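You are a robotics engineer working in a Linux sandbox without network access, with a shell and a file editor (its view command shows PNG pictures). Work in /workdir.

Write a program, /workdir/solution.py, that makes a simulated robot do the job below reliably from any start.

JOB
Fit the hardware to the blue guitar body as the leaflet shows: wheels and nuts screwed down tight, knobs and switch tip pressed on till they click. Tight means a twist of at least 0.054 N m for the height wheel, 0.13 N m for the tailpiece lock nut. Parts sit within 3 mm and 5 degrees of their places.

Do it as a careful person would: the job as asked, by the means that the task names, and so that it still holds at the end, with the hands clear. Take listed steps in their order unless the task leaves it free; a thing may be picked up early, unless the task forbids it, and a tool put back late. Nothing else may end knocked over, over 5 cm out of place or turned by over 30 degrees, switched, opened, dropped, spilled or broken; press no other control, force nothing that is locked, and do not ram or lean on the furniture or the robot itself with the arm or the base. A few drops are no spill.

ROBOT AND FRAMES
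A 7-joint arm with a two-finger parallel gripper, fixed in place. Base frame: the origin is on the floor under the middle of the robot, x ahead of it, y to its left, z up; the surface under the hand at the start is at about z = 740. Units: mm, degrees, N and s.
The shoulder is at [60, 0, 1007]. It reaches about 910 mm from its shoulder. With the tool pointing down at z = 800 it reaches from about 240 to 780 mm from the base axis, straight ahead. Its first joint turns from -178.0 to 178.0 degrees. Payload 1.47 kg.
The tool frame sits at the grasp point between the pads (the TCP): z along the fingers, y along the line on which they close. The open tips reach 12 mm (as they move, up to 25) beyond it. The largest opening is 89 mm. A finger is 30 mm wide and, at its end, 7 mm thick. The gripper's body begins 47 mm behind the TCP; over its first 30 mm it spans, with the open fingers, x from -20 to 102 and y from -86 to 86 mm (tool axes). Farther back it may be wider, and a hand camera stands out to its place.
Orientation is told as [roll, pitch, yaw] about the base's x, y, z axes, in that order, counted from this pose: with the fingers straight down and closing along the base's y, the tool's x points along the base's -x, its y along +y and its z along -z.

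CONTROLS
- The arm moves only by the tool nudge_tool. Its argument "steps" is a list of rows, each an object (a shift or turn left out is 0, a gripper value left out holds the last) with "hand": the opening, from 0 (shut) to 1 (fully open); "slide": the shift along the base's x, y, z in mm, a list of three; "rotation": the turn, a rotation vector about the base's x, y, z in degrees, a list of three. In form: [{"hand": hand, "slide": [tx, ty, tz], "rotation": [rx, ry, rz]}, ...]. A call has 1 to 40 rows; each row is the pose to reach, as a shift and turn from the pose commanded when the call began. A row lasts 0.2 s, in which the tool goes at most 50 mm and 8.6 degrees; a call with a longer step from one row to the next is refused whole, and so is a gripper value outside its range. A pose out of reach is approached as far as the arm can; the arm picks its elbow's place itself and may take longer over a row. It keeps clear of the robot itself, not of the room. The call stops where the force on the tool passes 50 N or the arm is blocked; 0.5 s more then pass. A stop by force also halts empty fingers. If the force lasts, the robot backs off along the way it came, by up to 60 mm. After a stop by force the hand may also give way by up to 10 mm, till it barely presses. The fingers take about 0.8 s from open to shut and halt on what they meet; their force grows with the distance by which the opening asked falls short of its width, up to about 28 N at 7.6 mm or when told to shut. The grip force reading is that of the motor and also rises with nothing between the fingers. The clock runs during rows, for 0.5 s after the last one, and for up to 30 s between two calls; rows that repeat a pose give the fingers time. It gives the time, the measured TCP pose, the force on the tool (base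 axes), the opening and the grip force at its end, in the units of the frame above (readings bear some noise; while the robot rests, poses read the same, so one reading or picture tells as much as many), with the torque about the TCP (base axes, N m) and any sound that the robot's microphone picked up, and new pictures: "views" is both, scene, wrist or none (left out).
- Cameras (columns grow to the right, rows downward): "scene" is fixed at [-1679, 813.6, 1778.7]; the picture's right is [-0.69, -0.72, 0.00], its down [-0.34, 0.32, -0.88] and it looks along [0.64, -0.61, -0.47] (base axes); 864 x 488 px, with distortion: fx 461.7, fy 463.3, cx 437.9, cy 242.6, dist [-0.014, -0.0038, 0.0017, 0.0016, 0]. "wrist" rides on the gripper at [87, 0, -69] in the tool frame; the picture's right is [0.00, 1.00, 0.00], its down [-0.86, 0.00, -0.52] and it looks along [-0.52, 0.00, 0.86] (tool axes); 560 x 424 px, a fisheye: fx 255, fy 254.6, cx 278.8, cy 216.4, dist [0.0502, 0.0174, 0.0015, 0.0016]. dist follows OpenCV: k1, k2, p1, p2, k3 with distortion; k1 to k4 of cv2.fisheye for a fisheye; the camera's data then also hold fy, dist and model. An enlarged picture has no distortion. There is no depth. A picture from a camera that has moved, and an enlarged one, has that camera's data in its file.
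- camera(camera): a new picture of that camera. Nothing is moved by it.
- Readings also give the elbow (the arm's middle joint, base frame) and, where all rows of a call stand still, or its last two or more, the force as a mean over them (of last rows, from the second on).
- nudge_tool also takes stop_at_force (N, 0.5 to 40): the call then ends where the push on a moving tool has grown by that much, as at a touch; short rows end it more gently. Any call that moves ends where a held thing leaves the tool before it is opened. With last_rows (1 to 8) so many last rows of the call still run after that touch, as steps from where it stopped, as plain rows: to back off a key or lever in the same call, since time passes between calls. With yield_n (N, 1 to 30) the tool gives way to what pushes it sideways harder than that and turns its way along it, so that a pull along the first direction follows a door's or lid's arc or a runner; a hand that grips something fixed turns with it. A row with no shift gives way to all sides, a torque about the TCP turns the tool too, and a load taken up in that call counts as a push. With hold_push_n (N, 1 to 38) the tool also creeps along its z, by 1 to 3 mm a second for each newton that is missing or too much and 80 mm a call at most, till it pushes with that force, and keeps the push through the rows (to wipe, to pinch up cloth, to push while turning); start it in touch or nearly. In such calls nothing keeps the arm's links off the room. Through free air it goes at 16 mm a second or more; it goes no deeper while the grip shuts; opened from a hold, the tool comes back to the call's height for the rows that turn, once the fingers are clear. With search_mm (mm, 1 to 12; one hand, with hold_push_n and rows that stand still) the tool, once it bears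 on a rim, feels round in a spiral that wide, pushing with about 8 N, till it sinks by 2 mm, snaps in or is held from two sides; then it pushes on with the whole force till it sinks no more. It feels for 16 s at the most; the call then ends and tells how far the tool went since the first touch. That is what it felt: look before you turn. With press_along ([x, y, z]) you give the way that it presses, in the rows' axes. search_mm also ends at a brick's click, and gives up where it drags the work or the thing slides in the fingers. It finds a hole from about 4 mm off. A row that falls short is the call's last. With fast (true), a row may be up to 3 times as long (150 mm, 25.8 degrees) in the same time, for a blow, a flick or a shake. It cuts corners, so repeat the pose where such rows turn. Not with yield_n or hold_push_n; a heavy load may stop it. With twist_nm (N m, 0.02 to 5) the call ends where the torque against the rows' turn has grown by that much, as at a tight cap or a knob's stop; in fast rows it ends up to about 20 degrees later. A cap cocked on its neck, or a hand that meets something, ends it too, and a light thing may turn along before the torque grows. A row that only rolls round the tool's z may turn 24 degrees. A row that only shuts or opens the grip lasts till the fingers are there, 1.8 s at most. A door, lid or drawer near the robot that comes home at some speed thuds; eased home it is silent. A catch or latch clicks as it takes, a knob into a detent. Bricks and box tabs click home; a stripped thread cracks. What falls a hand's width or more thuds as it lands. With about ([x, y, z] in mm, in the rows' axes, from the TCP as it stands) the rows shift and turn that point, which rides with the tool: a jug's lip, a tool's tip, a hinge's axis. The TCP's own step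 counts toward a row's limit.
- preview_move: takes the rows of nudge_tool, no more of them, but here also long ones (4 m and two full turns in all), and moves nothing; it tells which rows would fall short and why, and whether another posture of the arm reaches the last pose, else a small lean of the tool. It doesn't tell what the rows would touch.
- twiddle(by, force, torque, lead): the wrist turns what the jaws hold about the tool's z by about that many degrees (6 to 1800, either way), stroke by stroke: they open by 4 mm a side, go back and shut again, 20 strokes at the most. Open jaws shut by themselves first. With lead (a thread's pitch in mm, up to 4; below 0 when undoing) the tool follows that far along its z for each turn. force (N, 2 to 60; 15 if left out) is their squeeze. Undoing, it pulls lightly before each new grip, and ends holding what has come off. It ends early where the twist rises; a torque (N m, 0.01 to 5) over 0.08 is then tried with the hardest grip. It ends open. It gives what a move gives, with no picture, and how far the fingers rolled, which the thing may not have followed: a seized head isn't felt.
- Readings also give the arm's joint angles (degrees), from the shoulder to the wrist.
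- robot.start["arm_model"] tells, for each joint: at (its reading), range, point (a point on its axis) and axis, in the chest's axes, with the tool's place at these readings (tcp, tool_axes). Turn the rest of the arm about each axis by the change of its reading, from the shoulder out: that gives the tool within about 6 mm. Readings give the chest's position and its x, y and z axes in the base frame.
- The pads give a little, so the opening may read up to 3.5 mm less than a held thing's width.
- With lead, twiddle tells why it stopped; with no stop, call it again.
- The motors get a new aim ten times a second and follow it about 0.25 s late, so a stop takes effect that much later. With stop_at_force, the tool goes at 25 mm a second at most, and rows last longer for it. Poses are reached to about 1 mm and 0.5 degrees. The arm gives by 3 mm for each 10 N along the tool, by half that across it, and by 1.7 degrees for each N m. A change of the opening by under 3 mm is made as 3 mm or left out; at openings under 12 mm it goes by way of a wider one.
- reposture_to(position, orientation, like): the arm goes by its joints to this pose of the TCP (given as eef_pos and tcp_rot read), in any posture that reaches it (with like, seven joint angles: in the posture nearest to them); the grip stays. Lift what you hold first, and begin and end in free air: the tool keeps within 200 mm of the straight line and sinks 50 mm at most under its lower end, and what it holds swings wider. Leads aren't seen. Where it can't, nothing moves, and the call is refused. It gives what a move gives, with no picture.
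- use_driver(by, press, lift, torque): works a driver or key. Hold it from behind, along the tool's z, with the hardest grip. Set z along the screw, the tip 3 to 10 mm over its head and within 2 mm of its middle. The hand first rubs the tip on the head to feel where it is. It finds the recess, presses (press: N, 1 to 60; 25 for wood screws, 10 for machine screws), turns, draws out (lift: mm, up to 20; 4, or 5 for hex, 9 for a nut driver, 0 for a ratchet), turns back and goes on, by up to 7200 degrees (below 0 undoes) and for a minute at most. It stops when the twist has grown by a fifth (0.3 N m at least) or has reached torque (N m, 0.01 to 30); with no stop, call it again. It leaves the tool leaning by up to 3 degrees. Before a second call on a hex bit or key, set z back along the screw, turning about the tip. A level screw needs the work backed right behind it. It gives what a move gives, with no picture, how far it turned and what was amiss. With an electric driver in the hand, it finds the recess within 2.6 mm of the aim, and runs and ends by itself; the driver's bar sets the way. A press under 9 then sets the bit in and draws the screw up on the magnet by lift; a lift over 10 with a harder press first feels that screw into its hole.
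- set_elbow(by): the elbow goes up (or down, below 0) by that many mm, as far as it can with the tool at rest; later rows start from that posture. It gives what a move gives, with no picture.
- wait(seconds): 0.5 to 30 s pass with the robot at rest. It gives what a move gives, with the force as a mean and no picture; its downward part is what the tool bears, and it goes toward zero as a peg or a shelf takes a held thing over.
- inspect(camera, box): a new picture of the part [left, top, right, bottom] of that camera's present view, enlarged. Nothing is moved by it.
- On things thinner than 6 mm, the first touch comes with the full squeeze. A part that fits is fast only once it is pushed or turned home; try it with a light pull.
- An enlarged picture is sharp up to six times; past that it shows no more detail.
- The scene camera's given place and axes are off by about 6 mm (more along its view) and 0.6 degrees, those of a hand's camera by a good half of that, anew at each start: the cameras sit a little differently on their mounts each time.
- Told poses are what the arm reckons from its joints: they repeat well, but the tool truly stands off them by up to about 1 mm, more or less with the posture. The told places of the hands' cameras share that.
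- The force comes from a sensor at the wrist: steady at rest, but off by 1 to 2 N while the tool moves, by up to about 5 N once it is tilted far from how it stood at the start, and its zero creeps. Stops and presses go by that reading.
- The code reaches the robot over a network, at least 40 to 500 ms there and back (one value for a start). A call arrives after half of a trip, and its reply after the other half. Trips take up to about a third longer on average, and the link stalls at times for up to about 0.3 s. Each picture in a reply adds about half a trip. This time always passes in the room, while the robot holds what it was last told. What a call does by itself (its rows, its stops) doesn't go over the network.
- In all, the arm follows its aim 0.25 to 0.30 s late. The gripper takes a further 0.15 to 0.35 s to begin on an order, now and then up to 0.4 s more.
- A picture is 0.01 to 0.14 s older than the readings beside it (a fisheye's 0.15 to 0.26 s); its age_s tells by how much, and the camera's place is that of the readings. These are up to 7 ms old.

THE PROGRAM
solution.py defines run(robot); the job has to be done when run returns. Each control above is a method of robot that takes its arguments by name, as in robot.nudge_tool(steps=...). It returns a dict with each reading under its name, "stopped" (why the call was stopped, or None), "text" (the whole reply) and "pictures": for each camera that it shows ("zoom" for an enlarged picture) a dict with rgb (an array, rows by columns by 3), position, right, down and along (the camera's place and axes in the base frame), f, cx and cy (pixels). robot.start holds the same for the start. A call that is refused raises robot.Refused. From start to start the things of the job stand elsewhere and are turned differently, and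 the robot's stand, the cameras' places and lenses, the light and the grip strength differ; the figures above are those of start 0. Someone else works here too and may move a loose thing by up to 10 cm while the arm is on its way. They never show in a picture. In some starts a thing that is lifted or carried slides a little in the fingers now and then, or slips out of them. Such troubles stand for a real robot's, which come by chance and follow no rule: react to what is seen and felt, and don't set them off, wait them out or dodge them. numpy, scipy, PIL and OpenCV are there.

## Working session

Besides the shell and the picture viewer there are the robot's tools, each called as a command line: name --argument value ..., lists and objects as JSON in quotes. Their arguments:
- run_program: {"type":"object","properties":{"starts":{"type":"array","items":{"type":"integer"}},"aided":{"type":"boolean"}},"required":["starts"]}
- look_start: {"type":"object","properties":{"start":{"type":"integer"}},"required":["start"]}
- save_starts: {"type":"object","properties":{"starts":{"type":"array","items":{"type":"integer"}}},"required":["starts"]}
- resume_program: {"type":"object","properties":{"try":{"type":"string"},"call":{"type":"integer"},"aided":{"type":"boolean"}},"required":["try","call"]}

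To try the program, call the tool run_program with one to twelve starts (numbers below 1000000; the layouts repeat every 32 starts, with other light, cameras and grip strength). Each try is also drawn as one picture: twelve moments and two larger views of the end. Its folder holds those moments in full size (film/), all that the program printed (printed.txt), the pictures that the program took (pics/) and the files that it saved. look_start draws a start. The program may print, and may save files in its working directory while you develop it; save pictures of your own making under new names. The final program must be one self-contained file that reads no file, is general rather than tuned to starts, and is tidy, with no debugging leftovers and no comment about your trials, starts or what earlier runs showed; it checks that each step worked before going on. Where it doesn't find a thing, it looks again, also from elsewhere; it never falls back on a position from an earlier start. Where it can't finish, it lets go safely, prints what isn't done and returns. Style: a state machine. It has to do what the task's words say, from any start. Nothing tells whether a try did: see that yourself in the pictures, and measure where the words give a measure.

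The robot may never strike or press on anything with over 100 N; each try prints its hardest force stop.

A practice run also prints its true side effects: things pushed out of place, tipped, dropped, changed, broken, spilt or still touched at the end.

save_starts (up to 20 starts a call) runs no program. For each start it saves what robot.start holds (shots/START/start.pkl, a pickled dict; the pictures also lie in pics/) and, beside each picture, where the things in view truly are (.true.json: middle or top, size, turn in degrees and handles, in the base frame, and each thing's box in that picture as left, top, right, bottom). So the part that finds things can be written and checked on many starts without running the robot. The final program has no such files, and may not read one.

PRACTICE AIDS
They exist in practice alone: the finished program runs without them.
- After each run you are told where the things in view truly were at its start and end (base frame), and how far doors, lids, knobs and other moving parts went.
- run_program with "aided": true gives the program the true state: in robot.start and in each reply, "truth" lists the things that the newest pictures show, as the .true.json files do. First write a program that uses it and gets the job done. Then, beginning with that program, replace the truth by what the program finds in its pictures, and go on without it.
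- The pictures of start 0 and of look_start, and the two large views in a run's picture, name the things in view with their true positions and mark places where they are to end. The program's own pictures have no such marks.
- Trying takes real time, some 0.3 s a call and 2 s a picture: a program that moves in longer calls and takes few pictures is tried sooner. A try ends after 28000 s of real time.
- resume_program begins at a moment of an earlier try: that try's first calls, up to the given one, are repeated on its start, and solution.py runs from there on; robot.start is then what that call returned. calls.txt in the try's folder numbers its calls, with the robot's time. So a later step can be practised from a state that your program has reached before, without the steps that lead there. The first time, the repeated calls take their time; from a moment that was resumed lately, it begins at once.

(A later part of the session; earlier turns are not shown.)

```bash
cd /workdir; cat src/k_plan.py
```

```text
# ---------------------------------------------------------------- choosing grasps and places

STANDOFF = 32.0
TWIST = 50.0
SHOVE = 30.0
WIDEST = FULL_OPENING - 2.5

# Where a part's waist may lie on the pads, from the middle of the finger tips.
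OFFSETS = np.array([(x, 0, -depth) for x in (-17, -14, -11.5, -9, -5, 0, 5, 9, 11.5, 14, 17)
                    for depth in (-6, -2, 0.5, 2, 3, 4, 5, 6.5, 8, 11, 14)], float)
CORNERS = np.array([(x * side, 0, -depth) for side in (1, -1) for x, depth in ((13.0, 4.0), (13.4, 3.6), (13.8, 3.2))])


class Grasp(NamedTuple):
    """The tool's pose, the opening on the way in, the part's width, its pose in the shut jaws, and a pose to let it go in."""
    tool: Pose
    opening: float
    width: float
    held: Pose
    refuge: Pose


def way_in(axes):
    """The steepest way down between the jaws."""
    return unit(axes[:, 1] * axes[2, 1] - Z)


def pinches(part):
    """Ways to close the jaws on a part: their line, the part's line that comes to lie on it, the width, and a cost."""
    kind, pose = part.kind, part.pose
    if kind.round:
        across = unit(np.cross(Z, pose.axis) + 1e-6 * X)
        lines = [(turn(pose.axis, a) @ across, 2 * kind.half[0], 0) for a in range(0, 360, 15)]
        lines += [(pose.axis * way, kind.height, 25) for way in (1, -1)]
    else:
        lines = [(line * way, width, 0.1 * width) for line, width in zip(pose.R.T, [*2 * kind.half, kind.height]) for way in (1, -1)]
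    ways = [(line, line, width, cost + 45 * abs(line[2])) for line, width, cost in lines if abs(line[2]) < 0.6 and width < WIDEST]
    for _, line, width, cost in list(ways):
        if width < 20 and (not kind.round or abs(line[2]) < 0.1 and abs(pose.axis[2]) < 0.3):
            skewed = [turn(Z, skew) @ unit(line * [1, 1, 0]) for skew in (0, 20, -20, 40, -40)]
            ways += [(jaws, line, width, 0.3 * cost + 12 + 1.2 * angle(jaws, line)) for jaws in skewed if angle(jaws, line) > 3]
    return ways


def ways_down(kind, axes, width):
    """For a part with the given axes in the tool: the directions in the tool that could point down to set it down.

    Each comes with its cost, which is least if the part then falls the way it is wanted, and with how far
    the hand reaches below the part if that is held at the middle of the finger tips.
    """
    boxes = hand_boxes(width + 6) - Z * tip_reach(width)
    foot = -axes[:, 2]
    leans = np.unique(np.minimum(np.arange(0, 61, 6), angle(Z, foot)))
    downs = np.array([turn(np.cross(Z, foot) + 1e-6 * Y, lean) @ Z for lean in leans])
    if kind is SWITCH_TIP:
        downs, leans = Z[None], np.zeros(1)
    lowest = np.maximum(downs[:, None] * boxes[:, 0], downs[:, None] * boxes[:, 1]).sum(2)
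    lowest[:, 10:] += 10
    overhang = lowest.max(1) + 0.8 - ((kind.hull - Z * kind.waist) @ axes.T @ downs.T).max(0)
    x, y, z = (downs @ axes).T
    tilt = np.degrees(np.arctan2(np.hypot(x, y) if kind.round else np.abs(x), -z))
    tipping = math.degrees(math.atan2(kind.half[0], kind.middle[2])) - (0 if kind.round else 4)
    on_side = 100 + 0.8 * np.abs(tilt - 85) + 100 * (tilt > 168 - tipping)
    cost = on_side if kind is SWITCH_TIP else np.where(tilt < tipping - (12 if kind.round else 3), tilt ** 2 / 60, on_side)
    cost += 0.2 * leans + (0 if kind.round else 80 * y ** 2 + 300 * (np.abs(y) > 0.5))
    return downs, cost, overhang


def grip_cost(kind, axes, offsets):
    """For a part with the given axes in the tool: holding it near an edge of the pads, or far from its waist, is less sure."""
    flat = not kind.round or abs(axes[1, 2]) > 0.9
    extents = np.r_[np.minimum(0.6 * kind.half, 18) * flat, 0.33 * kind.height]
    steps = np.array(list(itertools.product(np.linspace(-1, 1, 5), repeat=3)))
    x, _, z = (offsets[:, None] + steps * extents @ axes.T).T
    bite = np.minimum(15 - np.abs(x), -z - PAD_SETBACK).max(0)
    overhang = np.maximum(np.abs(offsets[:, 0]) - 8, 0) + np.maximum(offsets[:, 2] + 5, 0)
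    return np.where(bite > 1.5, 45 / np.maximum(bite - 0.8, 0.1), np.inf) + overhang + 0.1 * np.abs(offsets[:, 0])


def drop_cost(drop):
    return 2.5 * np.maximum(drop, 0) + 0.3 * np.maximum(drop, 0) ** 2


def cheapest_first(choices):
    """The choices without their leading cost, in its order."""
    return [choice[1:] for choice in sorted(choices, key=lambda choice: choice[0])]


class Planner:
    """Chooses how to take a part, and how to hold it at its place or to set it down. shunned: tool axes that failed."""

    def __init__(self, arm, eyes, world, part, step, shunned):
        self.arm, self.eyes, self.world, self.part, self.step, self.shunned = arm, eyes, world, part, step, shunned
        self.relief = world.relief([part])
        self.reachable = {}

    def arm_fits(self, tool):
        """Whether the joints allow a pose and the way up from it, with the forearm and the wrist clear."""
        if abs(self.arm.roll_of(tool)) > 155 or plan_distance(tool.p, self.arm.shoulder) < 200:
            return False
        key = (*np.rint(tool.p / 12), *tool.R.round(2).ravel())
        if key not in self.reachable:
            joints = self.arm.posture(tool, 15)
            self.reachable[key] = joints is not None and self.arm.posture(tool.shifted(Z * 70), 8) is not None
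            if self.reachable[key]:
                points = self.arm.chain(joints)[1]
                self.reachable[key] = self.relief.clearance(np.vstack([np.linspace(points[3], points[5], 6), points[6:]]), 60) > 62
        return self.reachable[key]

    def room_for(self, tool, opening, least=0.5):
        """Whether the hand is clear at a pose and on its way there, and the arm allows it."""
        backs = np.linspace(0, STANDOFF, 5 if abs(tool.R[2, 1]) > 0.05 else 1)
        way = (tool.shifted(-way_in(tool.R) * back) for back in backs)
        return all(hand_clearance(self.relief, pose, opening) > least for pose in way) and self.arm_fits(tool)

    def grasp(self, part, axes, line, width, offset):
        """The grasp with the part's waist at an offset from the middle of the finger tips, if there is room for it."""
        waist, least = part.pose @ (Z * part.kind.waist), 0.0 if part.kind is SWITCH_TIP else 0.5
        tool = Pose(waist - axes @ (offset + self.eyes.grip_offset + Z * tip_reach(width)), axes)
        pinched = part.pose.turned(swing(line, axes[:, 1]), waist)
        if hand_clearance(self.relief, tool, width) < least:
            return None
        if angle(line, axes[:, 1]) > 3 and self.relief.clearance(pinched @ part.kind.edges.point) < -4:
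            return None
        x, y, _ = (tool.local(part.pose @ part.kind.edges.point) - self.eyes.grip_offset).T
        needed = 2 * np.abs(y[np.abs(x) < 24]).max(initial=width / 2)
        for opening in (min(needed + spare, FULL_OPENING) for spare in (9, 5)):
            if needed < WIDEST and self.room_for(tool, opening, least):
                return Grasp(tool, opening, width, tool.inverse() @ pinched, tool)
        return None

    def approaches(self, part, pitches):
        """Tool axes for each way of taking a part, with the part's line and width and a cost."""
        for jaws, line, width, cost in pinches(part):
            for pitch in pitches:
                fingers = turn(jaws, pitch) @ unit(jaws * jaws[2] - Z)
                axes = np.column_stack([np.cross(jaws, fingers), jaws, fingers])
                probe = Pose(part.centre - 20 * fingers, axes)
                if np.linalg.norm(probe.p - 247 * fingers - self.arm.shoulder) < 735:
                    failed = sum(np.linalg.norm(turn_vector(axes @ R.T)) < 25 for R in self.shunned)
                    yield axes, line, width, cost + 0.3 * abs(pitch) + 0.06 * abs(self.arm.roll_of(probe)) + 40 * failed

    def direct_grasp(self, part):
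        """A grasp with which a part can go straight to its place, or None. The switch tip is taken lying, at a slant."""
        kind, choices = part.kind, []
        for axes, line, width, cost in self.approaches(part, (0, 55, -55, 60, -60, 50, -50)):
            lean = angle(axes[:, 2], -part.pose.axis)
            if angle(line, axes[:, 1]) > 0.5 or width > FULL_OPENING - 9:
                continue
            if lean < 0.5 and part.pose.axis[2] > 0.999:
                choices += [(cost + 30 * up + 9 * abs(x), axes, line, width, np.array([x, 0, kind.tips + up - kind.waist]))
                            for up in (0, 0.7, 1.5, 2.9) for x in (0, 5, -5, 9, -9)]
            elif lean < 42 and kind is SWITCH_TIP and abs(line[2]) < 0.1:
                choices += [(cost + abs(lean - 35) + 10 * offset[2], axes, line, width, offset) for offset in CORNERS]
        for choice in cheapest_first(choices):
            grasp = self.grasp(part, *choice)
            if grasp and self.hold_at(grasp):
                return grasp
        return None

    def hold_at(self, grasp):
        """The part's pose in the body's frame when caught at its place, turned so that the hand has room; or None."""
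        step, choices = self.step, []
        for yaw in range(0, 360, 15 if step.kind.round else 180):
            place = Pose((*step.at, step.caught), turn(Z, yaw))
            tool = self.world.body @ place @ grasp.held.inverse()
            choices.append((abs(self.arm.roll_of(tool)) + 0.3 * np.linalg.norm(turn_vector(tool.R @ grasp.tool.R.T)), place, tool))
        for place, tool in cheapest_first(choices):
            sweep = (0, -TWIST / 2, TWIST / 2) if step.kind.round else (0,)
            if all(self.room_for(tool.turned(turn(Z, a), self.world.body @ place.p), grasp.width + 1, -0.5) for a in sweep):
                return place
        return None

    def staging_grasp(self):
        """A grasp with which the part can be set down nearer to upright and within easy reach, or None."""
        part, choices, stageable = self.part, [], {}
        floor = self.relief.at(ball(part.centre, 25)).min()
        for axes, line, width, cost in self.approaches(part, range(-60, 61, 10)):
            held = axes.T @ swing(line, axes[:, 1]) @ part.pose.R
            downs, down_cost, overhang = ways_down(part.kind, held, width)
            costs = (down_cost[:, None] + drop_cost(overhang[:, None] - downs @ OFFSETS.T)).min(0) + grip_cost(part.kind, held, OFFSETS)
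            lowest = (part.pose @ (Z * part.kind.waist))[2] - OFFSETS @ axes[2] - np.abs(axes[2, :2]) @ (16, width / 2 + 2)
            choices += [(cost + costs[i], axes, line, width, OFFSETS[i]) for i in np.flatnonzero((costs < np.inf) & (lowest > floor))]
        for choice in cheapest_first(choices):
            grasp = stageable.get(choice[0].tobytes(), True) and self.grasp(part, *choice)
            refuge = grasp and self.staging_pose(grasp)
            if refuge:
                return grasp._replace(refuge=refuge)
            if grasp:
                stageable[choice[0].tobytes()] = False
        return None

    def staging_pose(self, grasp):
        """The tool's pose in which to let the held part go over a free place of the board, or None."""
        kind = self.part.kind
        waist = grasp.held @ (Z * kind.waist)
        downs, cost, overhang = ways_down(kind, grasp.held.R, grasp.width)
        drop = overhang - downs @ (waist - Z * tip_reach(grasp.width))
        for i in np.argsort(cost + drop_cost(drop))[:2]:
            height = self.world.board.p[2] + max(drop[i], 0) + ((grasp.held @ kind.hull - waist) @ downs[i]).max()
            for spot in self.free_spots:
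                tools = [Pose(np.array([*spot[:2], height]) - R @ waist, R)
                         for R in (turn(Z, yaw) @ swing(downs[i], -Z) for yaw in range(0, 360, 20))]
                for tool in sorted(tools, key=lambda tool: abs(self.arm.roll_of(tool))):
                    if self.room_for(tool, grasp.width + 6) and (kind is not SWITCH_TIP or self.takes_tip(tool @ grasp.held)):
                        return tool
        return None

    def takes_tip(self, pose):
        """Whether the switch tip could be taken to its place if it lay about so."""
        lying = Pose([*pose.p[:2], self.world.board.p[2] + TIP_LYING_HEIGHT], swing(pose.axis, pose.axis * [1, 1, 0]) @ pose.R)
        return all(self.direct_grasp(Part(SWITCH_TIP, lying.turned(turn(Z, a), lying.p))) for a in (-12, 12))

    def free_spots(self):
        """A few roomy places on the board within easy reach, the best first."""
        board, relief = self.world.board, self.relief
        u, v = np.arange(-450, 451, 5.0), np.arange(-175, 176, 5.0)
        points = board @ level(np.dstack(np.meshgrid(u, v)).reshape(-1, 2))
        free = (np.abs(relief.at(points, 3) - board.p[2]) < 0.5).reshape(len(v), len(u))
        free[[0, -1]] = free[:, [0, -1]] = False
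        cells = np.rint((board.local(self.world.clutter)[:, :2] - [u[0], v[0]]) / 5).astype(int)
        free[np.clip(cells[:, 1], 0, len(v) - 1), np.clip(cells[:, 0], 0, len(u) - 1)] = False
        room = 5 * cv2.distanceTransform(free.astype(np.uint8), cv2.DIST_L2, 5).ravel() - self.part.kind.radius
        reach = plan_distance(points, self.arm.shoulder)
        by_body = relief.at(points, 60) > self.world.body.p[2] - 1
        cost = 0.03 * plan_distance(points, self.part.centre) - np.minimum(room, 45) + 15 * by_body
        cost += 0.2 * np.maximum(np.abs(reach - 480) - 100, 0)
        cost[(room < 3) | (reach < 290) | (reach > 680)] = np.inf
        spots = []
        while len(spots) < 8 and np.isfinite(cost.min()):
            spots.append(points[cost.argmin()])
            cost[plan_distance(points, spots[-1]) < 60] = np.inf
        return spots

    def shove(self):
        """For a part that lies too near something: the open hand's pose with a pad behind one end, and the way to push."""
        part, everything, choices = self.part, self.world.relief(), []
        long_way = unit((part.pose.axis if part.kind.round else part.pose.R[:, 1]) * [1, 1, 0] + 1e-6 * X)
        hull = part.pose @ part.kind.hull
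        for along, side in ((long_way * end, side) for end in (1, -1) for side in (1, -1)):
            crowded = (self.relief.at(hull + turn(Z, 90 * side) @ along * 14, 2) - hull[:, 2].min()).clip(0).mean()
            for slant, aside, lean, roll in itertools.product((70, 45, 30, 20), (0, 6, 11), (0, 15, 30), (90, -90)):
                way = turn(Z, slant * side) @ along
                touch = hull[hull @ way < (hull @ way).min() + 0.1].mean(0)
                axes = turn(way, lean * np.sign(np.cross(Z, way) @ (touch - self.arm.shoulder))) @ hand_axes(bearing(way) + roll)
                pad = np.array([*touch[:2], hull[:, 2].min() + 2.5 + 16 * abs(axes[2, 0])]) - 3 * way + turn(Z, 90 * side) @ way * aside
                tool = Pose(pad + way * FULL_OPENING / 2 - axes[:, 2] * tip_reach(FULL_OPENING), axes)
                choices.append((100 * crowded - slant + aside + 2 * lean + 0.05 * abs(self.arm.roll_of(tool)), tool, way * SHOVE))
        for tool, push in cheapest_first(choices)[:len(choices) // 2]:
            free = all(self.room_for(tool.shifted(push * share), FULL_OPENING) for share in (0, 0.5, 1))
            if free and hand_clearance(everything, tool, FULL_OPENING) > 0.5:
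                return tool, push
        return None
```

```bash
cd /workdir; cat src/d_parts.py src/e_arm.py
```

```text
# ---------------------------------------------------------------- the things of the job (mm)

BODY_OUTLINE = [
    (210, -6), (208, 50), (202, 78), (192, 102), (177, 123), (158, 138), (138, 148), (117, 154), (90, 154), (66, 150),
    (49, 144), (28, 133), (-13, 112), (-30, 105), (-48, 103), (-61, 106), (-102, 122), (-124, 126), (-145, 127),
    (-165, 126), (-188, 118), (-196, 110), (-204, 98), (-206, 90), (-204, 78), (-192, 66), (-171, 56), (-162, 49),
    (-155, 40), (-150, 28), (-143, 27), (-143, -27), (-148, -28), (-145, -48), (-146, -56), (-150, -62), (-165, -76),
    (-170, -86), (-169, -96), (-164, -106), (-156, -114), (-146, -118), (-132, -120), (-112, -121), (-83, -117),
    (-37, -105), (-25, -104), (-17, -106), (0, -112), (26, -131), (44, -142), (70, -152), (96, -156), (119, -156),
    (144, -151), (162, -142), (177, -128), (192, -106), (202, -79), (208, -50)]
BODY_HEIGHT = 44.0
BOARD_HALF, BOARD_HEIGHT, BOARD_RIM, BENCH_FRONT = (450.0, 175.0), 13.0, 4.0, -210.0
CAVITY_HALF, CAVITY_DEPTH = (19.85, 35.85), 17.0

# Places on the body: from the middle of its top, towards the tail and away from the knobs.
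NECK_CAVITY, BRIDGE_CAVITY, SWITCH = (-91, 0), (11, 0), (-111, 84)
POSTS, STUDS = [(55, 37), (55, -37)], [(99, 41), (99, -41)]
INNER_POTS, OUTER_POTS = [(71, -88), (123, -76)], [(101, -128), (153, -112)]

POST = [Solid([(2, 0, 0), (2, 18, 0.3), (1, 19, 1)])]
STUD = [Solid([(3, 0, 0), (3, 25, 0.3), (2, 26, 1)])]
POT = [Solid([(3, 2, 0), (3, 10.1, 1), (2.17, 11, 1)])]
LEVER = [Solid([(6, 0, 0), (6, 5, 0.5), (5, 6, 1)]), Solid([(3.6, 6, 0), (3.6, 11.5, 1)]),
         Solid([(1.75, 11.5, 0), (1.75, 21.4, 0.3), (1.16, 22, 1)])]
FITTINGS = ([(at, POST) for at in POSTS] + [(at, STUD) for at in STUDS]
            + [(at, POT) for at in INNER_POTS + OUTER_POTS] + [(SWITCH, LEVER)])


def joined(list_of_edges):
    return sum(list_of_edges[1:], list_of_edges[0])


class Kind:
    """A kind of part: its solids about its foot's middle, the lines drawn on it, and how it is held.

    pitch: spacing of its edge points; yellow: whether it is amber, brass or gold;
    waist: height at which the jaws meet it; tips: height of the finger tips when it is held upright;
    beneath: solids that do not show from above.
    """

    def __init__(self, name, solids, marks, pitch, waist, tips, yellow=False, beneath=()):
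        self.name, self.pitch, self.waist, self.tips, self.yellow = name, pitch, waist, tips, yellow
        self.solids = [*solids, *beneath]
        self.edges = joined([s.edges(pitch) for s in solids] + marks)
        self.hull = np.vstack([s.hull() for s in self.solids])
        self.half, self.height = self.hull[:, :2].max(0), self.hull[:, 2].max()
        self.middle = Z * self.height / 2
        self.radius = np.linalg.norm(self.hull - self.middle, axis=1).max()
        self.round = not solids[0].half.any()

    def distance(self, points):
        return np.min([s.distance(points) for s in self.solids], 0)


def eased(radius, height, edge, half):
    """A solid whose upper and lower edges are rounded."""
    lower = [(radius - edge + 0.01, 0, 0), (radius - 0.3 * edge, 0.3 * edge, 0.4), (radius, edge, 0)]
    return Solid(lower + [(r, height - z, crease) for r, z, crease in lower[::-1]], half, sides=16)


def bore(radius, height=0.0, y=0.0):
    """The mouth of a hole, in a part's foot or at a height in its top."""
    return marking((0, y, height), radius, facing=1 if height else -1, pitch=0.8 if y == 0 else 1.2)


def bores(spacing, radius, height):
    return [bore(radius, z, y) for y in (-spacing, spacing) for z in (0, height)]


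def knob(name, yellow):
    return Kind(name, [Solid([(12.5, 0, 1), (11.9, 12.5, 0.4), (10.6, 14, 0.4)])],
                [marking((0, 0, 14.2), 7), bore(3.3)], 1.3, 6.5, 3.0, yellow)


def humbucker(name, yellow):
    poles = [marking((x, y, 26.5), 2.3) for x in (-9, 9) for y in range(-25, 26, 10)]
    return Kind(name, [eased(2.2, 26.2, 2.2, (16.75, 32.75))], poles, 2.0, 13, 15, yellow)


SADDLES = [Solid([(0.1, 10.1, 0), (0.1, 13.3, 0.7)], (1.2, 4.1), (0, 10.4 * (i - 2.5), 0), 4) for i in range(6)]
SPACER = Kind("spacer", [Solid([(6.5, 0, 1), (6.5, 7.6, 1)])], [bore(3.3), bore(3.3, 7.6)], 0.9, 3.8, 1.0)
WHEEL = Kind("height wheel", [Solid([(8.85, 2.5, 1), (8.85, 6.8, 1)])], [bore(4.5), bore(2.3), bore(2.3, 6.8)],
             1.0, 4.6, 1.3, yellow=True, beneath=[Solid([(4.5, 0, 1), (4.5, 2.5, 0)])])
TAILPIECE = Kind("tailpiece", [eased(8.9, 11, 1.0, (0, 41))], bores(41, 3.8, 11), 2.0, 5.5, 1.5)
BRIDGE = Kind("bridge", [eased(6.4, 10.1, 0.7, (0, 36.6)), *SADDLES], bores(37, 2.6, 10.1), 1.8, 5, 1.3)
NUT = Kind("lock nut", [Solid([(8.35, 0, 1), (8.35, 9, 0.5), (7.7, 9.1, 0), (7.6, 10.3, 0), (7, 11, 1)])],
           [bore(3.2)], 1.0, 4.8, 2.2)
BLACK_HUMBUCKER, GOLD_HUMBUCKER = humbucker("black humbucker", False), humbucker("gold humbucker", True)
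PICKUP_RING = Kind("pickup ring", [Solid([(2, 0, 1), (2, 6.7, 1)], (21, 43.5))],
                   [marking((0, 0, z), 0.01, (19.5, 35.4), 1 if z else -1, 2.0) for z in (0, 6.7)], 2.0, 3.3, 0.8)
AMBER_KNOB, BLACK_KNOB = knob("amber knob", True), knob("black knob", False)
SWITCH_RING = Kind("switch ring", [Solid([(17, 0, 0.3), (17, 1.6, 1)])], [bore(6.5), bore(6.5, 1.6)], 1.5, 0.8, -2.0)
SWITCH_TIP = Kind("switch tip", [Solid([(3.85, 0, 1), (5, 11.2, 0), (4, 14.8, 0), (1.8, 16, 0)])], [bore(2.1)], 0.7, 9.5, 4.0)
TIP_LYING_HEIGHT, TIP_LYING_TILT = 4.8, 88.7

# Kinds of the same shape, and the kinds that are the same either way up.
SHAPES = [[SPACER], [WHEEL], [NUT], [SWITCH_TIP], [SWITCH_RING], [AMBER_KNOB, BLACK_KNOB],
          [TAILPIECE], [BRIDGE], [PICKUP_RING], [GOLD_HUMBUCKER, BLACK_HUMBUCKER]]
REVERSIBLE = [SPACER, TAILPIECE, PICKUP_RING, SWITCH_RING]


class Step(NamedTuple):
    """A part's place, and the heights of its foot over the body: clear of its pin or rim, caught on it, and home.

    snug: the height to which it slides, if it has to be screwed (with a lead, to a torque) or pressed from there.
    """
    kind: Kind
    at: tuple
    clear: float
    caught: float
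    home: float
    snug: float = None
    lead: float = 0.0
    torque: float = 0.0
    clicks: bool = False


# In the leaflet's order.
STEPS = [*(Step(SPACER, at, 26, 23.5, 0) for at in STUDS),
         *(Step(WHEEL, at, 19, 16.5, 0, snug=2.5, lead=0.7, torque=0.054) for at in POSTS),
         Step(TAILPIECE, (99, 0), 26, 23, 7.6),
         Step(BRIDGE, (55, 0), 19, 16, 6.8),
         *(Step(NUT, at, 26, 25.1, 18.5, snug=24.5, lead=1.0, torque=0.13) for at in STUDS),
         Step(BLACK_HUMBUCKER, BRIDGE_CAVITY, 0, -3.5, -15.8),
         Step(GOLD_HUMBUCKER, NECK_CAVITY, 0, -3.5, -15.8),
         *(Step(PICKUP_RING, at, 10.4, 7, 0) for at in (BRIDGE_CAVITY, NECK_CAVITY)),
         *(Step(AMBER_KNOB, at, 11, 8.5, 2.6, snug=3.6, clicks=True) for at in INNER_POTS),
         *(Step(BLACK_KNOB, at, 11, 8.5, 2.6, snug=3.6, clicks=True) for at in OUTER_POTS),
         Step(SWITCH_RING, SWITCH, 6, 4, 0),
         Step(SWITCH_TIP, SWITCH, 22, 19.5, 12, snug=17, clicks=True)]

# The work board's stands: place, the parts that wait on them, and the stand itself.
STAND_HEIGHT = 8.0
PEG = [Solid([(5, 0, 0), (5, 8, 1)]), Solid([(2, 8, 0), (2, 12, 1)])]
RAILS = [block((-19, y - 3, 0), (19, y + 3, 8)) for y in (-41, 41)]
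STANDS = [((275, -125), WHEEL, PEG), ((330, -125), WHEEL, PEG), ((275, -68), SPACER, PEG), ((330, -68), SPACER, PEG),
          ((400, -100), SWITCH_RING, [Solid([(11, 0, 0), (11, 8, 1)]), Solid([(5.5, 8, 0), (5.5, 12, 1)])]),
          ((400, -25), None, [Solid([(6, 0, 0), (6, 8, 1)]), Solid([(1.5, 8, 0), (1.5, 12, 1)])]),
          ((-325, 0), PICKUP_RING, RAILS), ((-405, 0), PICKUP_RING, RAILS)]


def body_edges():
    """Edges of the bare body: its outline, and its exact features."""
    path = np.column_stack([BODY_OUTLINE, np.zeros(len(BODY_OUTLINE))])
    outline = swept_edges(path, 0 * path, [(0, -BODY_HEIGHT, 0), (0, -1.5, 1)], 5.0)
    cavities = [marking((*at, -0.15), 0.5, np.subtract(CAVITY_HALF, 0.5), pitch=2.0) for at in (NECK_CAVITY, BRIDGE_CAVITY)]
    fittings = [s.edges(1.0).placed(Pose((*at, 0))) for at, solids in FITTINGS for s in solids]
    return outline, joined(cavities + fittings)


OUTLINE_EDGES, EXACT_EDGES = body_edges()
BOARD_EDGES = (Solid([(0.01, -BOARD_HEIGHT, 1), (0.01, 0, 1)], BOARD_HALF, sides=4).edges(2.0)
               + marking((0, 0, 0), 0.01, np.subtract(BOARD_HALF, BOARD_RIM), pitch=2.0))


# ---------------------------------------------------------------- the arm and its hand

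FINGERS_DOWN = np.diag([-1.0, 1.0, -1.0])
FULL_OPENING = 88.9
PAD_SETBACK = 1.5


def tip_reach(opening):
    """How far the finger tips stand beyond the TCP; they swing on links."""
    return math.sqrt(55.0 ** 2 - (opening / 2 - 9) ** 2) - 29.9


def hand_axes(yaw, lean=(0, 0, 0)):
    """Tool axes with the camera's side towards a bearing, then leaned by a rotation vector in degrees."""
    return spin(np.radians(lean)) @ turn(Z, yaw + 180) @ FINGERS_DOWN


def yaw_and_lean(R):
    lean = swing(-Z, R[:, 2])
    return bearing(lean.T @ R[:, 0]), turn_vector(lean)


def hand_boxes(opening):
    """The hand as boxes (low corner, high corner) in tool axes: each finger from its tip up, then the rest."""
    tip, y = tip_reach(opening), opening / 2
    finger = [((-15, y, tip - 40), (15, y + 2, tip - PAD_SETBACK)), ((-16, y + 2, tip - 42), (16, y + 7, tip)),
              ((-9, y + 7, tip - 36), (9, y + 14, tip - 10)), ((-18, y + 1, tip - 54), (18, y + 24, tip - 36)),
              ((-18, min(y + 1, 12), -77), (18, y + 41, tip - 50))]
    mirrored = [((low[0], -high[1], low[2]), (high[0], -low[1], high[2])) for low, high in finger]
    rest = [((-20, -48, -77), (102, 48, -47)), ((-40, -58, -150), (106, 58, -77)), ((-46, -46, -290), (46, 46, -150))]
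    return np.array(finger + mirrored + rest, float)


def behind_hand(points, eye, opening):
    """Which points (tool axes) the fingers or the palm hide from an eye."""
    boxes = np.vstack([hand_boxes(opening)[:10], [((-20, -48, -77), (20, 48, -47))]])
    rays = (points - eye)[..., None, :]
    rays = np.where(np.abs(rays) < 1e-9, 1e-9, rays)
    a, b = (boxes[:, 0] - eye) / rays, (boxes[:, 1] - eye) / rays
    enter, leave = np.minimum(a, b).max(-1), np.maximum(a, b).min(-1)
    return ((enter < leave) & (enter < 1) & (leave > 0)).any(-1)


def finger_edges(opening):
    """The sides of the finger ends as the hand's camera sees them, in tool axes."""
    tip, rows = tip_reach(opening), []
    for side in (1, -1):
        for x, y, low, high in ((15, 6.8, -10, -3), (-15, 0.2, -28, -4)):
            faces = (X, side * Y) if x > 0 else (-X, -side * Y)
            rows += [[x, side * (opening / 2 + y), tip + z, *Z, *faces[0], *faces[1], 0] for z in np.linspace(low, high, 15)]
    return Edges(rows)


def box_points(low, high, spacing):
    """Points on the faces of a box."""
    ticks = [np.linspace(a, b, int((b - a) / spacing) + 2) for a, b in zip(low, high)]
    grid = np.stack(np.meshgrid(*ticks), -1).reshape(-1, 3)
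    return grid[(np.isclose(grid, low) | np.isclose(grid, high)).any(1)]


@functools.lru_cache(maxsize=None)
def hand_points(opening):
    """Points on the finger ends, and points on the rest of the hand."""
    boxes = hand_boxes(opening)
    ends = [0, 1, 2, 5, 6, 7]
    return (np.vstack([box_points(*boxes[i], 3.5) for i in ends]),
            np.vstack([box_points(*box, 14) for i, box in enumerate(boxes) if i not in ends]))


class Trouble(Exception):
    """A step did not work as planned."""


class Arm:
    """Moves the tool, and knows which poses the joints allow."""

    def __init__(self, robot):
        self.robot = robot
        model = robot.start["arm_model"]
        chest = Pose(robot.start["chest position"], np.array(robot.start["chest axes"]).T)
        self.zero, self.limits = np.array(model["at"]), np.array(model["range"])
        self.points, self.axes = chest @ np.array(model["point"]), unit(np.array(model["axis"]) @ chest.R.T)
        self.shoulder = self.points[1]
        self.bias, self.clicks = np.zeros(3), 0
        self.note(robot.start, Pose())
        self.home = self.tool

    def note(self, reply, aim):
        """Takes in a reply. The tool lands within a millimetre of its aim; a larger gap means that the aim has moved."""
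        axes = Rotation.from_euler("xyz", reply["tcp_rot"], degrees=True).as_matrix() @ FINGERS_DOWN
        self.tool = Pose(reply["eef_pos"] - self.bias, axes)
        shift, twist = self.tool.p - aim.p, turn_vector(axes @ aim.R.T)
        shift *= np.where(np.abs(shift) > 1.1, 1, 0.2)
        twist *= 1 if np.abs(twist).max() > 0.7 else 0.2
        self.aim = Pose(aim.p + shift, spin(np.radians(twist)) @ aim.R)
        self.joints = np.array(reply["joint angles"])
        self.opening, self.squeeze = reply["gripper_width"], reply["finger_force"]
        self.force, self.torque = np.array(reply["contact_force"]), np.array(reply["wrist_torque"])
        self.stopped = reply["stopped"]
        self.clicks += any(line.startswith("heard") and ("snap" in line or "click" in line) for line in reply["text"].splitlines())

    def chain(self, joints):
        """The tool's pose, and the joints' points and axes, at given readings."""
        link, points, axes = Pose(), [], []
        for point, axis, change in zip(self.points, self.axes, np.radians(joints - self.zero)):
            points.append(link @ point)
            axes.append(link.R @ axis)
            R = spin(axis * change)
            link = link @ Pose(point - R @ point, R)
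        return link @ self.home, np.array(points), np.array(axes)

    def azimuth(self, point):
        return bearing(point - self.shoulder)

    def roll_of(self, pose):
        """About the last joint's reading for a pose."""
        return wrap(self.azimuth(pose.p - 247 * pose.axis) - yaw_and_lean(pose.R)[0])

    def posture(self, pose, margin=6.0):
        """Joint readings for a pose with the elbow up and room to spare, or None."""
        if np.linalg.norm(pose.p - 247 * pose.axis - self.shoulder) > 725:
            return None
        q = np.array([self.azimuth(pose.p - 247 * pose.axis), 0, 0, 105, 0, 75, self.roll_of(pose)], float)
        freedom = np.array([1, 1, 0.02, 1, 1, 1, 1])
        for _ in range(25):
            tool, points, axes = self.chain(q)
            error = np.r_[pose.p - tool.p, 200 * cv2.Rodrigues(pose.R @ tool.R.T)[0].ravel()]
            if np.linalg.norm(error) < 1:
                spare = np.minimum(q - self.limits[:, 0], self.limits[:, 1] - q).min()
                bent = np.linalg.norm(points[5] - self.shoulder) < 641
                return q if spare > margin and bent and q[5] > 12 else None
            J = np.vstack([np.cross(axes, tool.p - points).T, 200 * axes.T])
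            step = np.degrees(freedom * (J.T @ np.linalg.solve(J * freedom @ J.T + 50 * np.eye(6), error)))
            q += step * min(1, 25 / np.abs(step).max())
        return None

    def between(self, start, end, share):
        """A pose on the straight way between two, turning the way that the last joint allows."""
        (yaw0, lean0), (yaw1, lean1) = yaw_and_lean(start.R), yaw_and_lean(end.R)
        sweep = wrap(self.azimuth(end.p - 247 * end.axis) - self.azimuth(start.p - 247 * start.axis))
        near = self.joints[6] if start is self.aim else 0
        twist = sweep - self.roll_of(end) + near + wrap(self.roll_of(start) - near)
        if abs(wrap(yaw1 - yaw0)) < 15:
            twist = wrap(yaw1 - yaw0)
        return Pose(start.p + share * (end.p - start.p), hand_axes(yaw0 + share * twist, lean0 + share * (lean1 - lean0)))

    def way(self, poses, stride=40.0):
        """Poses a row apart that lead from the tool through the given ones."""
        rows = [self.aim]
        for end in poses:
            start = rows[-1]
            fine = [self.between(start, end, share) for share in np.linspace(0, 1, 5)]
            turned = sum(np.linalg.norm(turn_vector(b.R @ a.R.T)) for a, b in zip(fine, fine[1:]))
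            count = math.ceil(max(np.linalg.norm(end.p - start.p) / stride, turned / 7.5, 1))
            rows += [self.between(start, end, (i + 1) / count) for i in range(count)]
        return rows[1:]

    def send(self, poses, opening=None, **options):
        """One call, with a row for each pose."""
        start = self.aim
        rows = [{"slide": (pose.p - start.p).tolist(), "rotation": turn_vector(pose.R @ start.R.T).tolist()} for pose in poses]
        if opening is not None:
            rows[0]["hand"] = float(np.clip(opening / FULL_OPENING, 0, 1))
        self.note(self.robot.nudge_tool(steps=rows, **options), poses[-1])

    def move(self, *poses, opening=None, stride=40.0):
        """Goes through poses in free air."""
        left = self.way(poses, stride)
        while left:
            count = 1
            while count < min(len(left), 39) and np.linalg.norm(turn_vector(left[count].R @ self.aim.R.T)) < 170:
                count += 1
            goal = left[count - 1]
            self.send(left[:count] + [goal], opening)
            if self.stopped or np.linalg.norm(self.tool.p - goal.p) > 8 or np.linalg.norm(turn_vector(self.tool.R @ goal.R.T)) > 5:
                raise Trouble(f"the arm did not get where it was sent ({self.stopped})")
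            left, opening = left[count:], None

    def raise_elbow(self):
        """Rolls of the tool make the elbow sink sideways; this brings it back up."""
        upright = self.posture(self.tool, 0)
        if upright is not None and np.abs(self.joints - upright)[[2, 4]].max() > 20:
            self.note(self.robot.set_elbow(by=300), self.aim)

    def untangle(self):
        """Brings the joints back to their usual posture, well above the bench, if they have strayed from it."""
        self.raise_elbow()
        high = Pose([*self.tool.p[:2], max(self.tool.p[2], self.shoulder[2] - 40)], self.tool.R)
        usual = self.posture(self.tool, 0)
        if usual is None or np.abs(self.joints - usual).max() > 45:
            self.send(self.way([high])[:40])
            azimuth = self.azimuth(self.tool.p)
            rest = Pose(self.shoulder + 400 * heading(azimuth) + 60 * Z, hand_axes(azimuth))
            reply = self.robot.reposture_to(position=(rest.p + self.bias).tolist(), orientation=[0, 0, wrap(azimuth + 180)],
                                            like=self.posture(rest, 0).tolist())
            self.note(reply, rest)

    def grip(self, opening):
        self.send([self.aim] * 3, opening)

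    def feel(self, shift, force, stride=1.0, twist=0.0, about=None):
        """Moves by a shift till something pushes back; tells whether it did. twist: degrees about an upright through a point."""
        count = int(np.clip(math.ceil(np.linalg.norm(shift) / stride), 1, 40))
        shares = (np.arange(count) + 1) / count
        about = self.aim.p if about is None else about
        self.send([self.aim.turned(turn(Z, twist * s), about).shifted(shift * s) for s in shares], stop_at_force=force)
        return bool(self.stopped)

    def twiddle(self, **options):
        """Turns what the jaws hold; tells how many degrees the fingers rolled."""
        reply = self.robot.twiddle(**options)
        self.note(reply, self.aim)
        return abs(reply["fingers rolled"])

    def pull_tight(self):
        """Shuts the jaws, rolls them clockwise and opens them again. Tells the twist that was held against them."""
        opening, slack, twists = self.opening, [self.torque[2]], []
        self.grip(0)
        for _ in range(4):
            self.send([self.aim.turned(turn(-Z, degrees), self.aim.p) for degrees in (2, 4, 6, 8)])
            twists.append(self.torque[2])
        self.grip(opening)
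        note("pull", slack, self.torque[2], twists, self.squeeze)  # DEV
        return np.mean(sorted(twists)[-2:]) - np.mean([*slack, self.torque[2]])
```

```bash
cd /workdir; cat src/m_fit.py | head -270
```

```text
# ---------------------------------------------------------------- the job, as a state machine

ATTEMPTS = 16
HOVER_HEIGHT = 32.0
POKES = [(0, 0), (1.1, 0), (-1.1, 0), (0.5, 1), (-0.5, -1), (-0.5, 1), (0.5, -1), (2.2, 0), (-2.2, 0)]


class State(enum.Enum):
    FIND_BODY = enum.auto()
    TRUE_CAMERA = enum.auto()
    SURVEY = enum.auto()
    NEXT_STEP = enum.auto()
    LOCATE = enum.auto()
    SEARCH = enum.auto()
    PLAN = enum.auto()
    SHOVE = enum.auto()
    PICK = enum.auto()
    RESTAGE = enum.auto()
    HOVER = enum.auto()
    INSERT = enum.auto()
    SCREW = enum.auto()
    PRESS = enum.auto()
    CHECK = enum.auto()
    INSPECT = enum.auto()
    RECOVER = enum.auto()
    GIVE_UP = enum.auto()
    DONE = enum.auto()


class Fitter:
    """Each state has a method of its name, which does that state's work and gives the next state."""

    def __init__(self, robot):
        self.robot, self.arm = robot, Arm(robot)
        self.eyes = Eyes(robot, self.arm)
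        self.scout = Scout(robot, self.arm, self.eyes)
        self.placed, self.attempts = {}, collections.Counter()
        self.step = self.part = self.grasp = self.place = self.failed = self.last_seen = self.doubted = None
        self.shunned, self.direct, self.holding, self.clicks = [], False, False, 0
        self.unchecked = [step for step in STEPS if step.kind in (BRIDGE, PICKUP_RING, SWITCH_RING)]

    def run(self, state=State.FIND_BODY):
        while state is not State.DONE:
            log(self, state)  # DEV
            try:
                state = getattr(self, state.name.lower())()
            except (Trouble, self.robot.Refused) as trouble:
                print(f"Trouble in {state.name}: {trouble}")
                self.attempts[self.step] += 1
                self.failed = self.failed if state is State.RECOVER else state
                spent = self.attempts[self.step] > ATTEMPTS
                state = State.DONE if state is State.GIVE_UP else State.GIVE_UP if spent else State.RECOVER
        for step in STEPS:
            if step not in self.placed:
                print(f"Not done: the {step.kind.name} at {step.at} on the body")

    # ------------------------------------------------------------ helpers

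    @property
    def world(self):
        return self.scout.world

    def planner(self):
        return Planner(self.arm, self.eyes, self.world, self.part, self.step, self.shunned)

    def loose(self, kind):
        return [part for part in self.world.parts if part.kind is kind and not part.fitted]

    def jaws_full(self):
        """Whether the jaws are as wide as the part; a thin one may sit between the finger ends, just beyond the pads."""
        return self.grasp.width - (7 if self.part.kind is SWITCH_RING else 4) < self.arm.opening < self.grasp.width + 2.5

    def foot_height(self):
        """The height of the held part's foot over the body."""
        return self.world.body.local((self.arm.tool @ self.grasp.held).p)[2]

    def tool_for(self, height, aside=(0, 0), twist=0.0):
        """The tool's pose with the held part at a height over its place, shifted along the jaws' width and their line."""
        place = self.world.body @ Pose((*self.place.p[:2], height), turn(Z, twist) @ self.place.R)
        tool = place @ self.grasp.held.inverse()
        line = unit(tool.R[:, 1] * [1, 1, 0])
        return tool.shifted(aside[0] * np.cross(Z, line) + aside[1] * line)

    def carry(self, tool):
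        travel(self.arm, self.world.relief([self.part]), tool, load=self.grasp.held @ self.part.kind.hull)
        if not self.jaws_full():
            raise Trouble(f"the {self.part.kind.name} has left the jaws")

    def let_go(self, spare):
        """Opens the jaws by some millimetres and draws the hand back."""
        arm = self.arm
        self.part.pose, self.part.fresh, self.holding = arm.tool @ self.grasp.held, False, False
        arm.grip(min(self.grasp.width + spare, FULL_OPENING))
        self.draw_back()

    def draw_back(self):
        if self.arm.feel(-way_in(self.arm.tool.R) * STANDOFF, 12, 2.5):
            raise Trouble(f"the hand did not come away freely ({self.arm.stopped})")

    def descend(self, tool, force):
        """Goes straight to a pose, slowly at the end. Tells how far short of it a touch has left the tool."""
        arm, way = self.arm, way_in(tool.R)
        if (tool.p - arm.aim.p) @ way < 4 or not arm.feel(tool.p - 3 * way - arm.aim.p, force, 1.5):
            arm.feel(tool.p - arm.aim.p, force, 0.5)
        return (tool.p - arm.tool.p) @ way

    def beneath(self):
        """The humbucker that the present part is to go round, if it is a pickup ring."""
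        return next((part for step, part in self.placed.items() if self.step.kind is PICKUP_RING and step.at == self.step.at), None)

    # ------------------------------------------------------------ getting to know the bench

    def find_body(self):
        self.scout.find_body()
        return State.TRUE_CAMERA

    def true_camera(self):
        self.scout.true_camera()
        return State.SURVEY

    def survey(self):
        world = self.world
        world.parts = [Part(kind, world.board @ Pose((*at, STAND_HEIGHT))) for at, kind, _ in STANDS if kind]
        for zones in (NEAR_ZONES, FAR_ZONES):
            if self.scout.search(zones, False, {step.kind for step in STEPS}):
                break
        return State.NEXT_STEP

    def next_step(self):
        todo = [step for step in STEPS if step not in self.placed]
        if not todo:
            return State.INSPECT
        self.step, self.part, self.shunned = todo[0], None, []
        return State.LOCATE

    def locate(self):
        choices = self.loose(self.step.kind)
        if self.part not in choices:
            self.part = max(choices, key=lambda part: part.pose.axis[2], default=None)
        if self.part is not None and not self.part.fresh:
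            self.last_seen = self.part.centre
            self.part = self.scout.locate(self.part)
        return State.PLAN if self.part else State.SEARCH

    def search(self):
        """Looks for a missing part where it was last seen, then everywhere."""
        kind = self.step.kind
        nearby = [[tuple(self.world.board.local(self.last_seen)[:2])]] if self.last_seen is not None else []
        for zones in (*nearby, NEAR_ZONES + FAR_ZONES):
            if self.scout.search(zones, True, [kind]):
                break
        if not self.loose(kind):
            self.attempts[self.step] += ATTEMPTS // 3
            raise Trouble(f"no {kind.name} is to be seen")
        return State.LOCATE

    # ------------------------------------------------------------ taking a part

    def plan(self):
        self.attempts[self.step] += 1
        if self.attempts[self.step] > ATTEMPTS:
            return State.GIVE_UP
        rest = self.rest_of_step()
        if rest:
            return rest
        planner = self.planner()
        self.grasp = planner.direct_grasp(self.part)
        self.direct = self.grasp is not None
        self.grasp = self.grasp or planner.staging_grasp()
        return State.PICK if self.grasp else State.SHOVE

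    def shove(self):
        """Pushes a part away from what keeps the fingers from it."""
        shove = self.planner().shove()
        if shove is None:
            raise Trouble(f"there is no room to take the {self.part.kind.name}")
        tool, push = shove
        travel(self.arm, self.world.relief(), tool.shifted(-way_in(tool.R) * STANDOFF), FULL_OPENING)
        if self.descend(tool, 3) < 2:
            self.arm.feel(push, 5, 1.5)
            self.arm.feel(-unit(push) * 2, 5)
            self.part.pose = self.part.pose.shifted(0.6 * (self.arm.tool.p - tool.p) * [1, 1, 0])
        self.draw_back()
        self.part.fresh = False
        return State.LOCATE

    def pick(self):
        arm, part, grasp, kind = self.arm, self.part, self.grasp, self.part.kind
        travel(arm, self.world.relief(), grasp.tool.shifted(-way_in(grasp.tool.R) * STANDOFF), grasp.opening)
        if self.has_moved(self.eyes.shoot(ball(part.centre, kind.radius + 10))):
            part.fresh = False
            return State.LOCATE
        self.shunned.append(grasp.tool.R)
        to_ground = 2.5 * (hand_clearance(self.world.ground(), grasp.tool, grasp.opening, 0) < 1.2 and kind in (SWITCH_TIP, SWITCH_RING))
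        if self.descend(grasp.tool.shifted(-Z * to_ground), 2.5) > 1.8 + to_ground:
            raise Trouble(f"the fingers met something on their way to the {kind.name}")
        note("ground", hand_clearance(self.world.ground(), arm.tool, arm.opening, 0), arm.stopped is not None) if to_ground else None  # DEV
        before = arm.tool  # DEV
        arm.grip(0)
        held = arm.tool.inverse() @ grasp.tool @ grasp.held
        self.grasp = grasp._replace(held=held.shifted(Y * (grasp.held @ (Z * kind.waist) - held @ (Z * kind.waist))))
        note("gripped", arm.opening, "of", grasp.width, "F", arm.force, "lean", angle(grasp.tool.axis, -Z), "moved", arm.tool.p - before.p)  # DEV
        if not self.jaws_full():
            raise Trouble(f"the jaws shut to {arm.opening:.1f} mm, not to the width of the {kind.name}")
        self.holding, self.clicks = True, arm.clicks
        self.draw_back()
        return State.HOVER if self.direct else State.RESTAGE

    def has_moved(self, view):
        """Whether a view shows that the part is no longer where the grasp was planned for it."""
        part = self.part
        hidden = behind(self.world.relief([part], pins=False))
        seen, share = follow(part.kind.edges, part.pose, view, 6, (2, 2, 0.05, 0.05, 0.05, 2), hidden)
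        length = match(part.kind, part.pose, [view], hidden)[1]
        note("before grasp", seen.p - part.pose.p, share, length)  # DEV
        confirmed = self.doubted is not None and np.linalg.norm(self.doubted - part.centre) < 1.5
        self.doubted = part.centre
        return not confirmed and length > 2 * part.kind.radius and (share < 0.35 or np.linalg.norm(seen.p - part.pose.p) > 1.5)

    def restage(self):
        """Sets the held part down on a free place of the board, to take it again in a better way."""
        kind = self.part.kind
        tool = self.direct and self.planner().staging_pose(self.grasp) or self.grasp.refuge
        self.carry(tool.shifted(-way_in(tool.R) * STANDOFF))
        short = self.descend(tool.shifted(way_in(tool.R) * 0.7), 2.5)
        note("set down short", short, "lean", angle(tool.axis, -Z), "T", angle((tool @ self.grasp.held).axis, Z), self.world.board.local(tool.p))  # DEV
        self.let_go(9)
        pose = self.part.pose
        if pose.axis[2] > 0.6:
            pose = pose.turned(swing(pose.axis, Z), self.part.centre)
        self.part.pose = pose.shifted(Z * (self.world.board.p[2] - (pose @ kind.hull)[:, 2].min()))
        return State.LOCATE

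    # ------------------------------------------------------------ fitting it

    def hover(self):
        """Holds the part over its place, and sees just where the two are. A slanting hand needs two views for that."""
        kind = self.part.kind
        for afresh in (False, True):
            if afresh:
                self.scout.follow_body()
            self.place = self.planner().hold_at(self.grasp)
            if self.place is None:
                return State.RESTAGE
            spot = self.world.body @ (*self.step.at, 0)
            top = self.world.relief([self.part]).at(spot, 5) - spot[2]
            height, views = max(HOVER_HEIGHT, top + 8 + kind.half[0] * kind.round), []
            place = ball(spot + Z * top / 2, kind.radius + 12)
            if abs(self.grasp.held.axis[2]) < 0.95:
                self.carry(self.tool_for(height + 75))
                views.append(self.eyes.shoot(place))
            self.carry(self.tool_for(height))
            views.append(self.eyes.shoot(np.vstack([ball(self.arm.tool @ self.grasp.held @ kind.middle, kind.radius + 6), place])))
            if not self.sight_part(views[-1]) and self.attempts[self.step] < 4 and kind is not SWITCH_RING:
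                return State.RESTAGE
            if self.sight_place(views) or afresh:
                return State.INSERT

    def sight_part(self, view):
        """Corrects the pose of the part in the jaws. Tells whether that is well known now.

        To an upright hand's camera, a part that sits higher looks like one that sits farther away: each gets its share.
        """
        kind, held = self.part.kind, self.grasp.held
        expected, line = view.tool @ held, unit(view.tool.R[:, 1] * [1, 1, 0])
        axes, slanting = np.column_stack([np.cross(line, Z), line, Z]), abs(held.axis[2]) < 0.95
        slack = (*((0.05, 1.5, 1.5) if slanting else (1.5, 1.5, 0.05)), 0.3, 0.3, 0.01 if kind.round else 1)
        seen, share = follow(kind.edges, expected, view, 5, slack, behind(), axes)
        off = axes.T @ (seen.p - expected.p)
        dev_in_hand(self, view, expected, seen, share, axes)  # DEV
```

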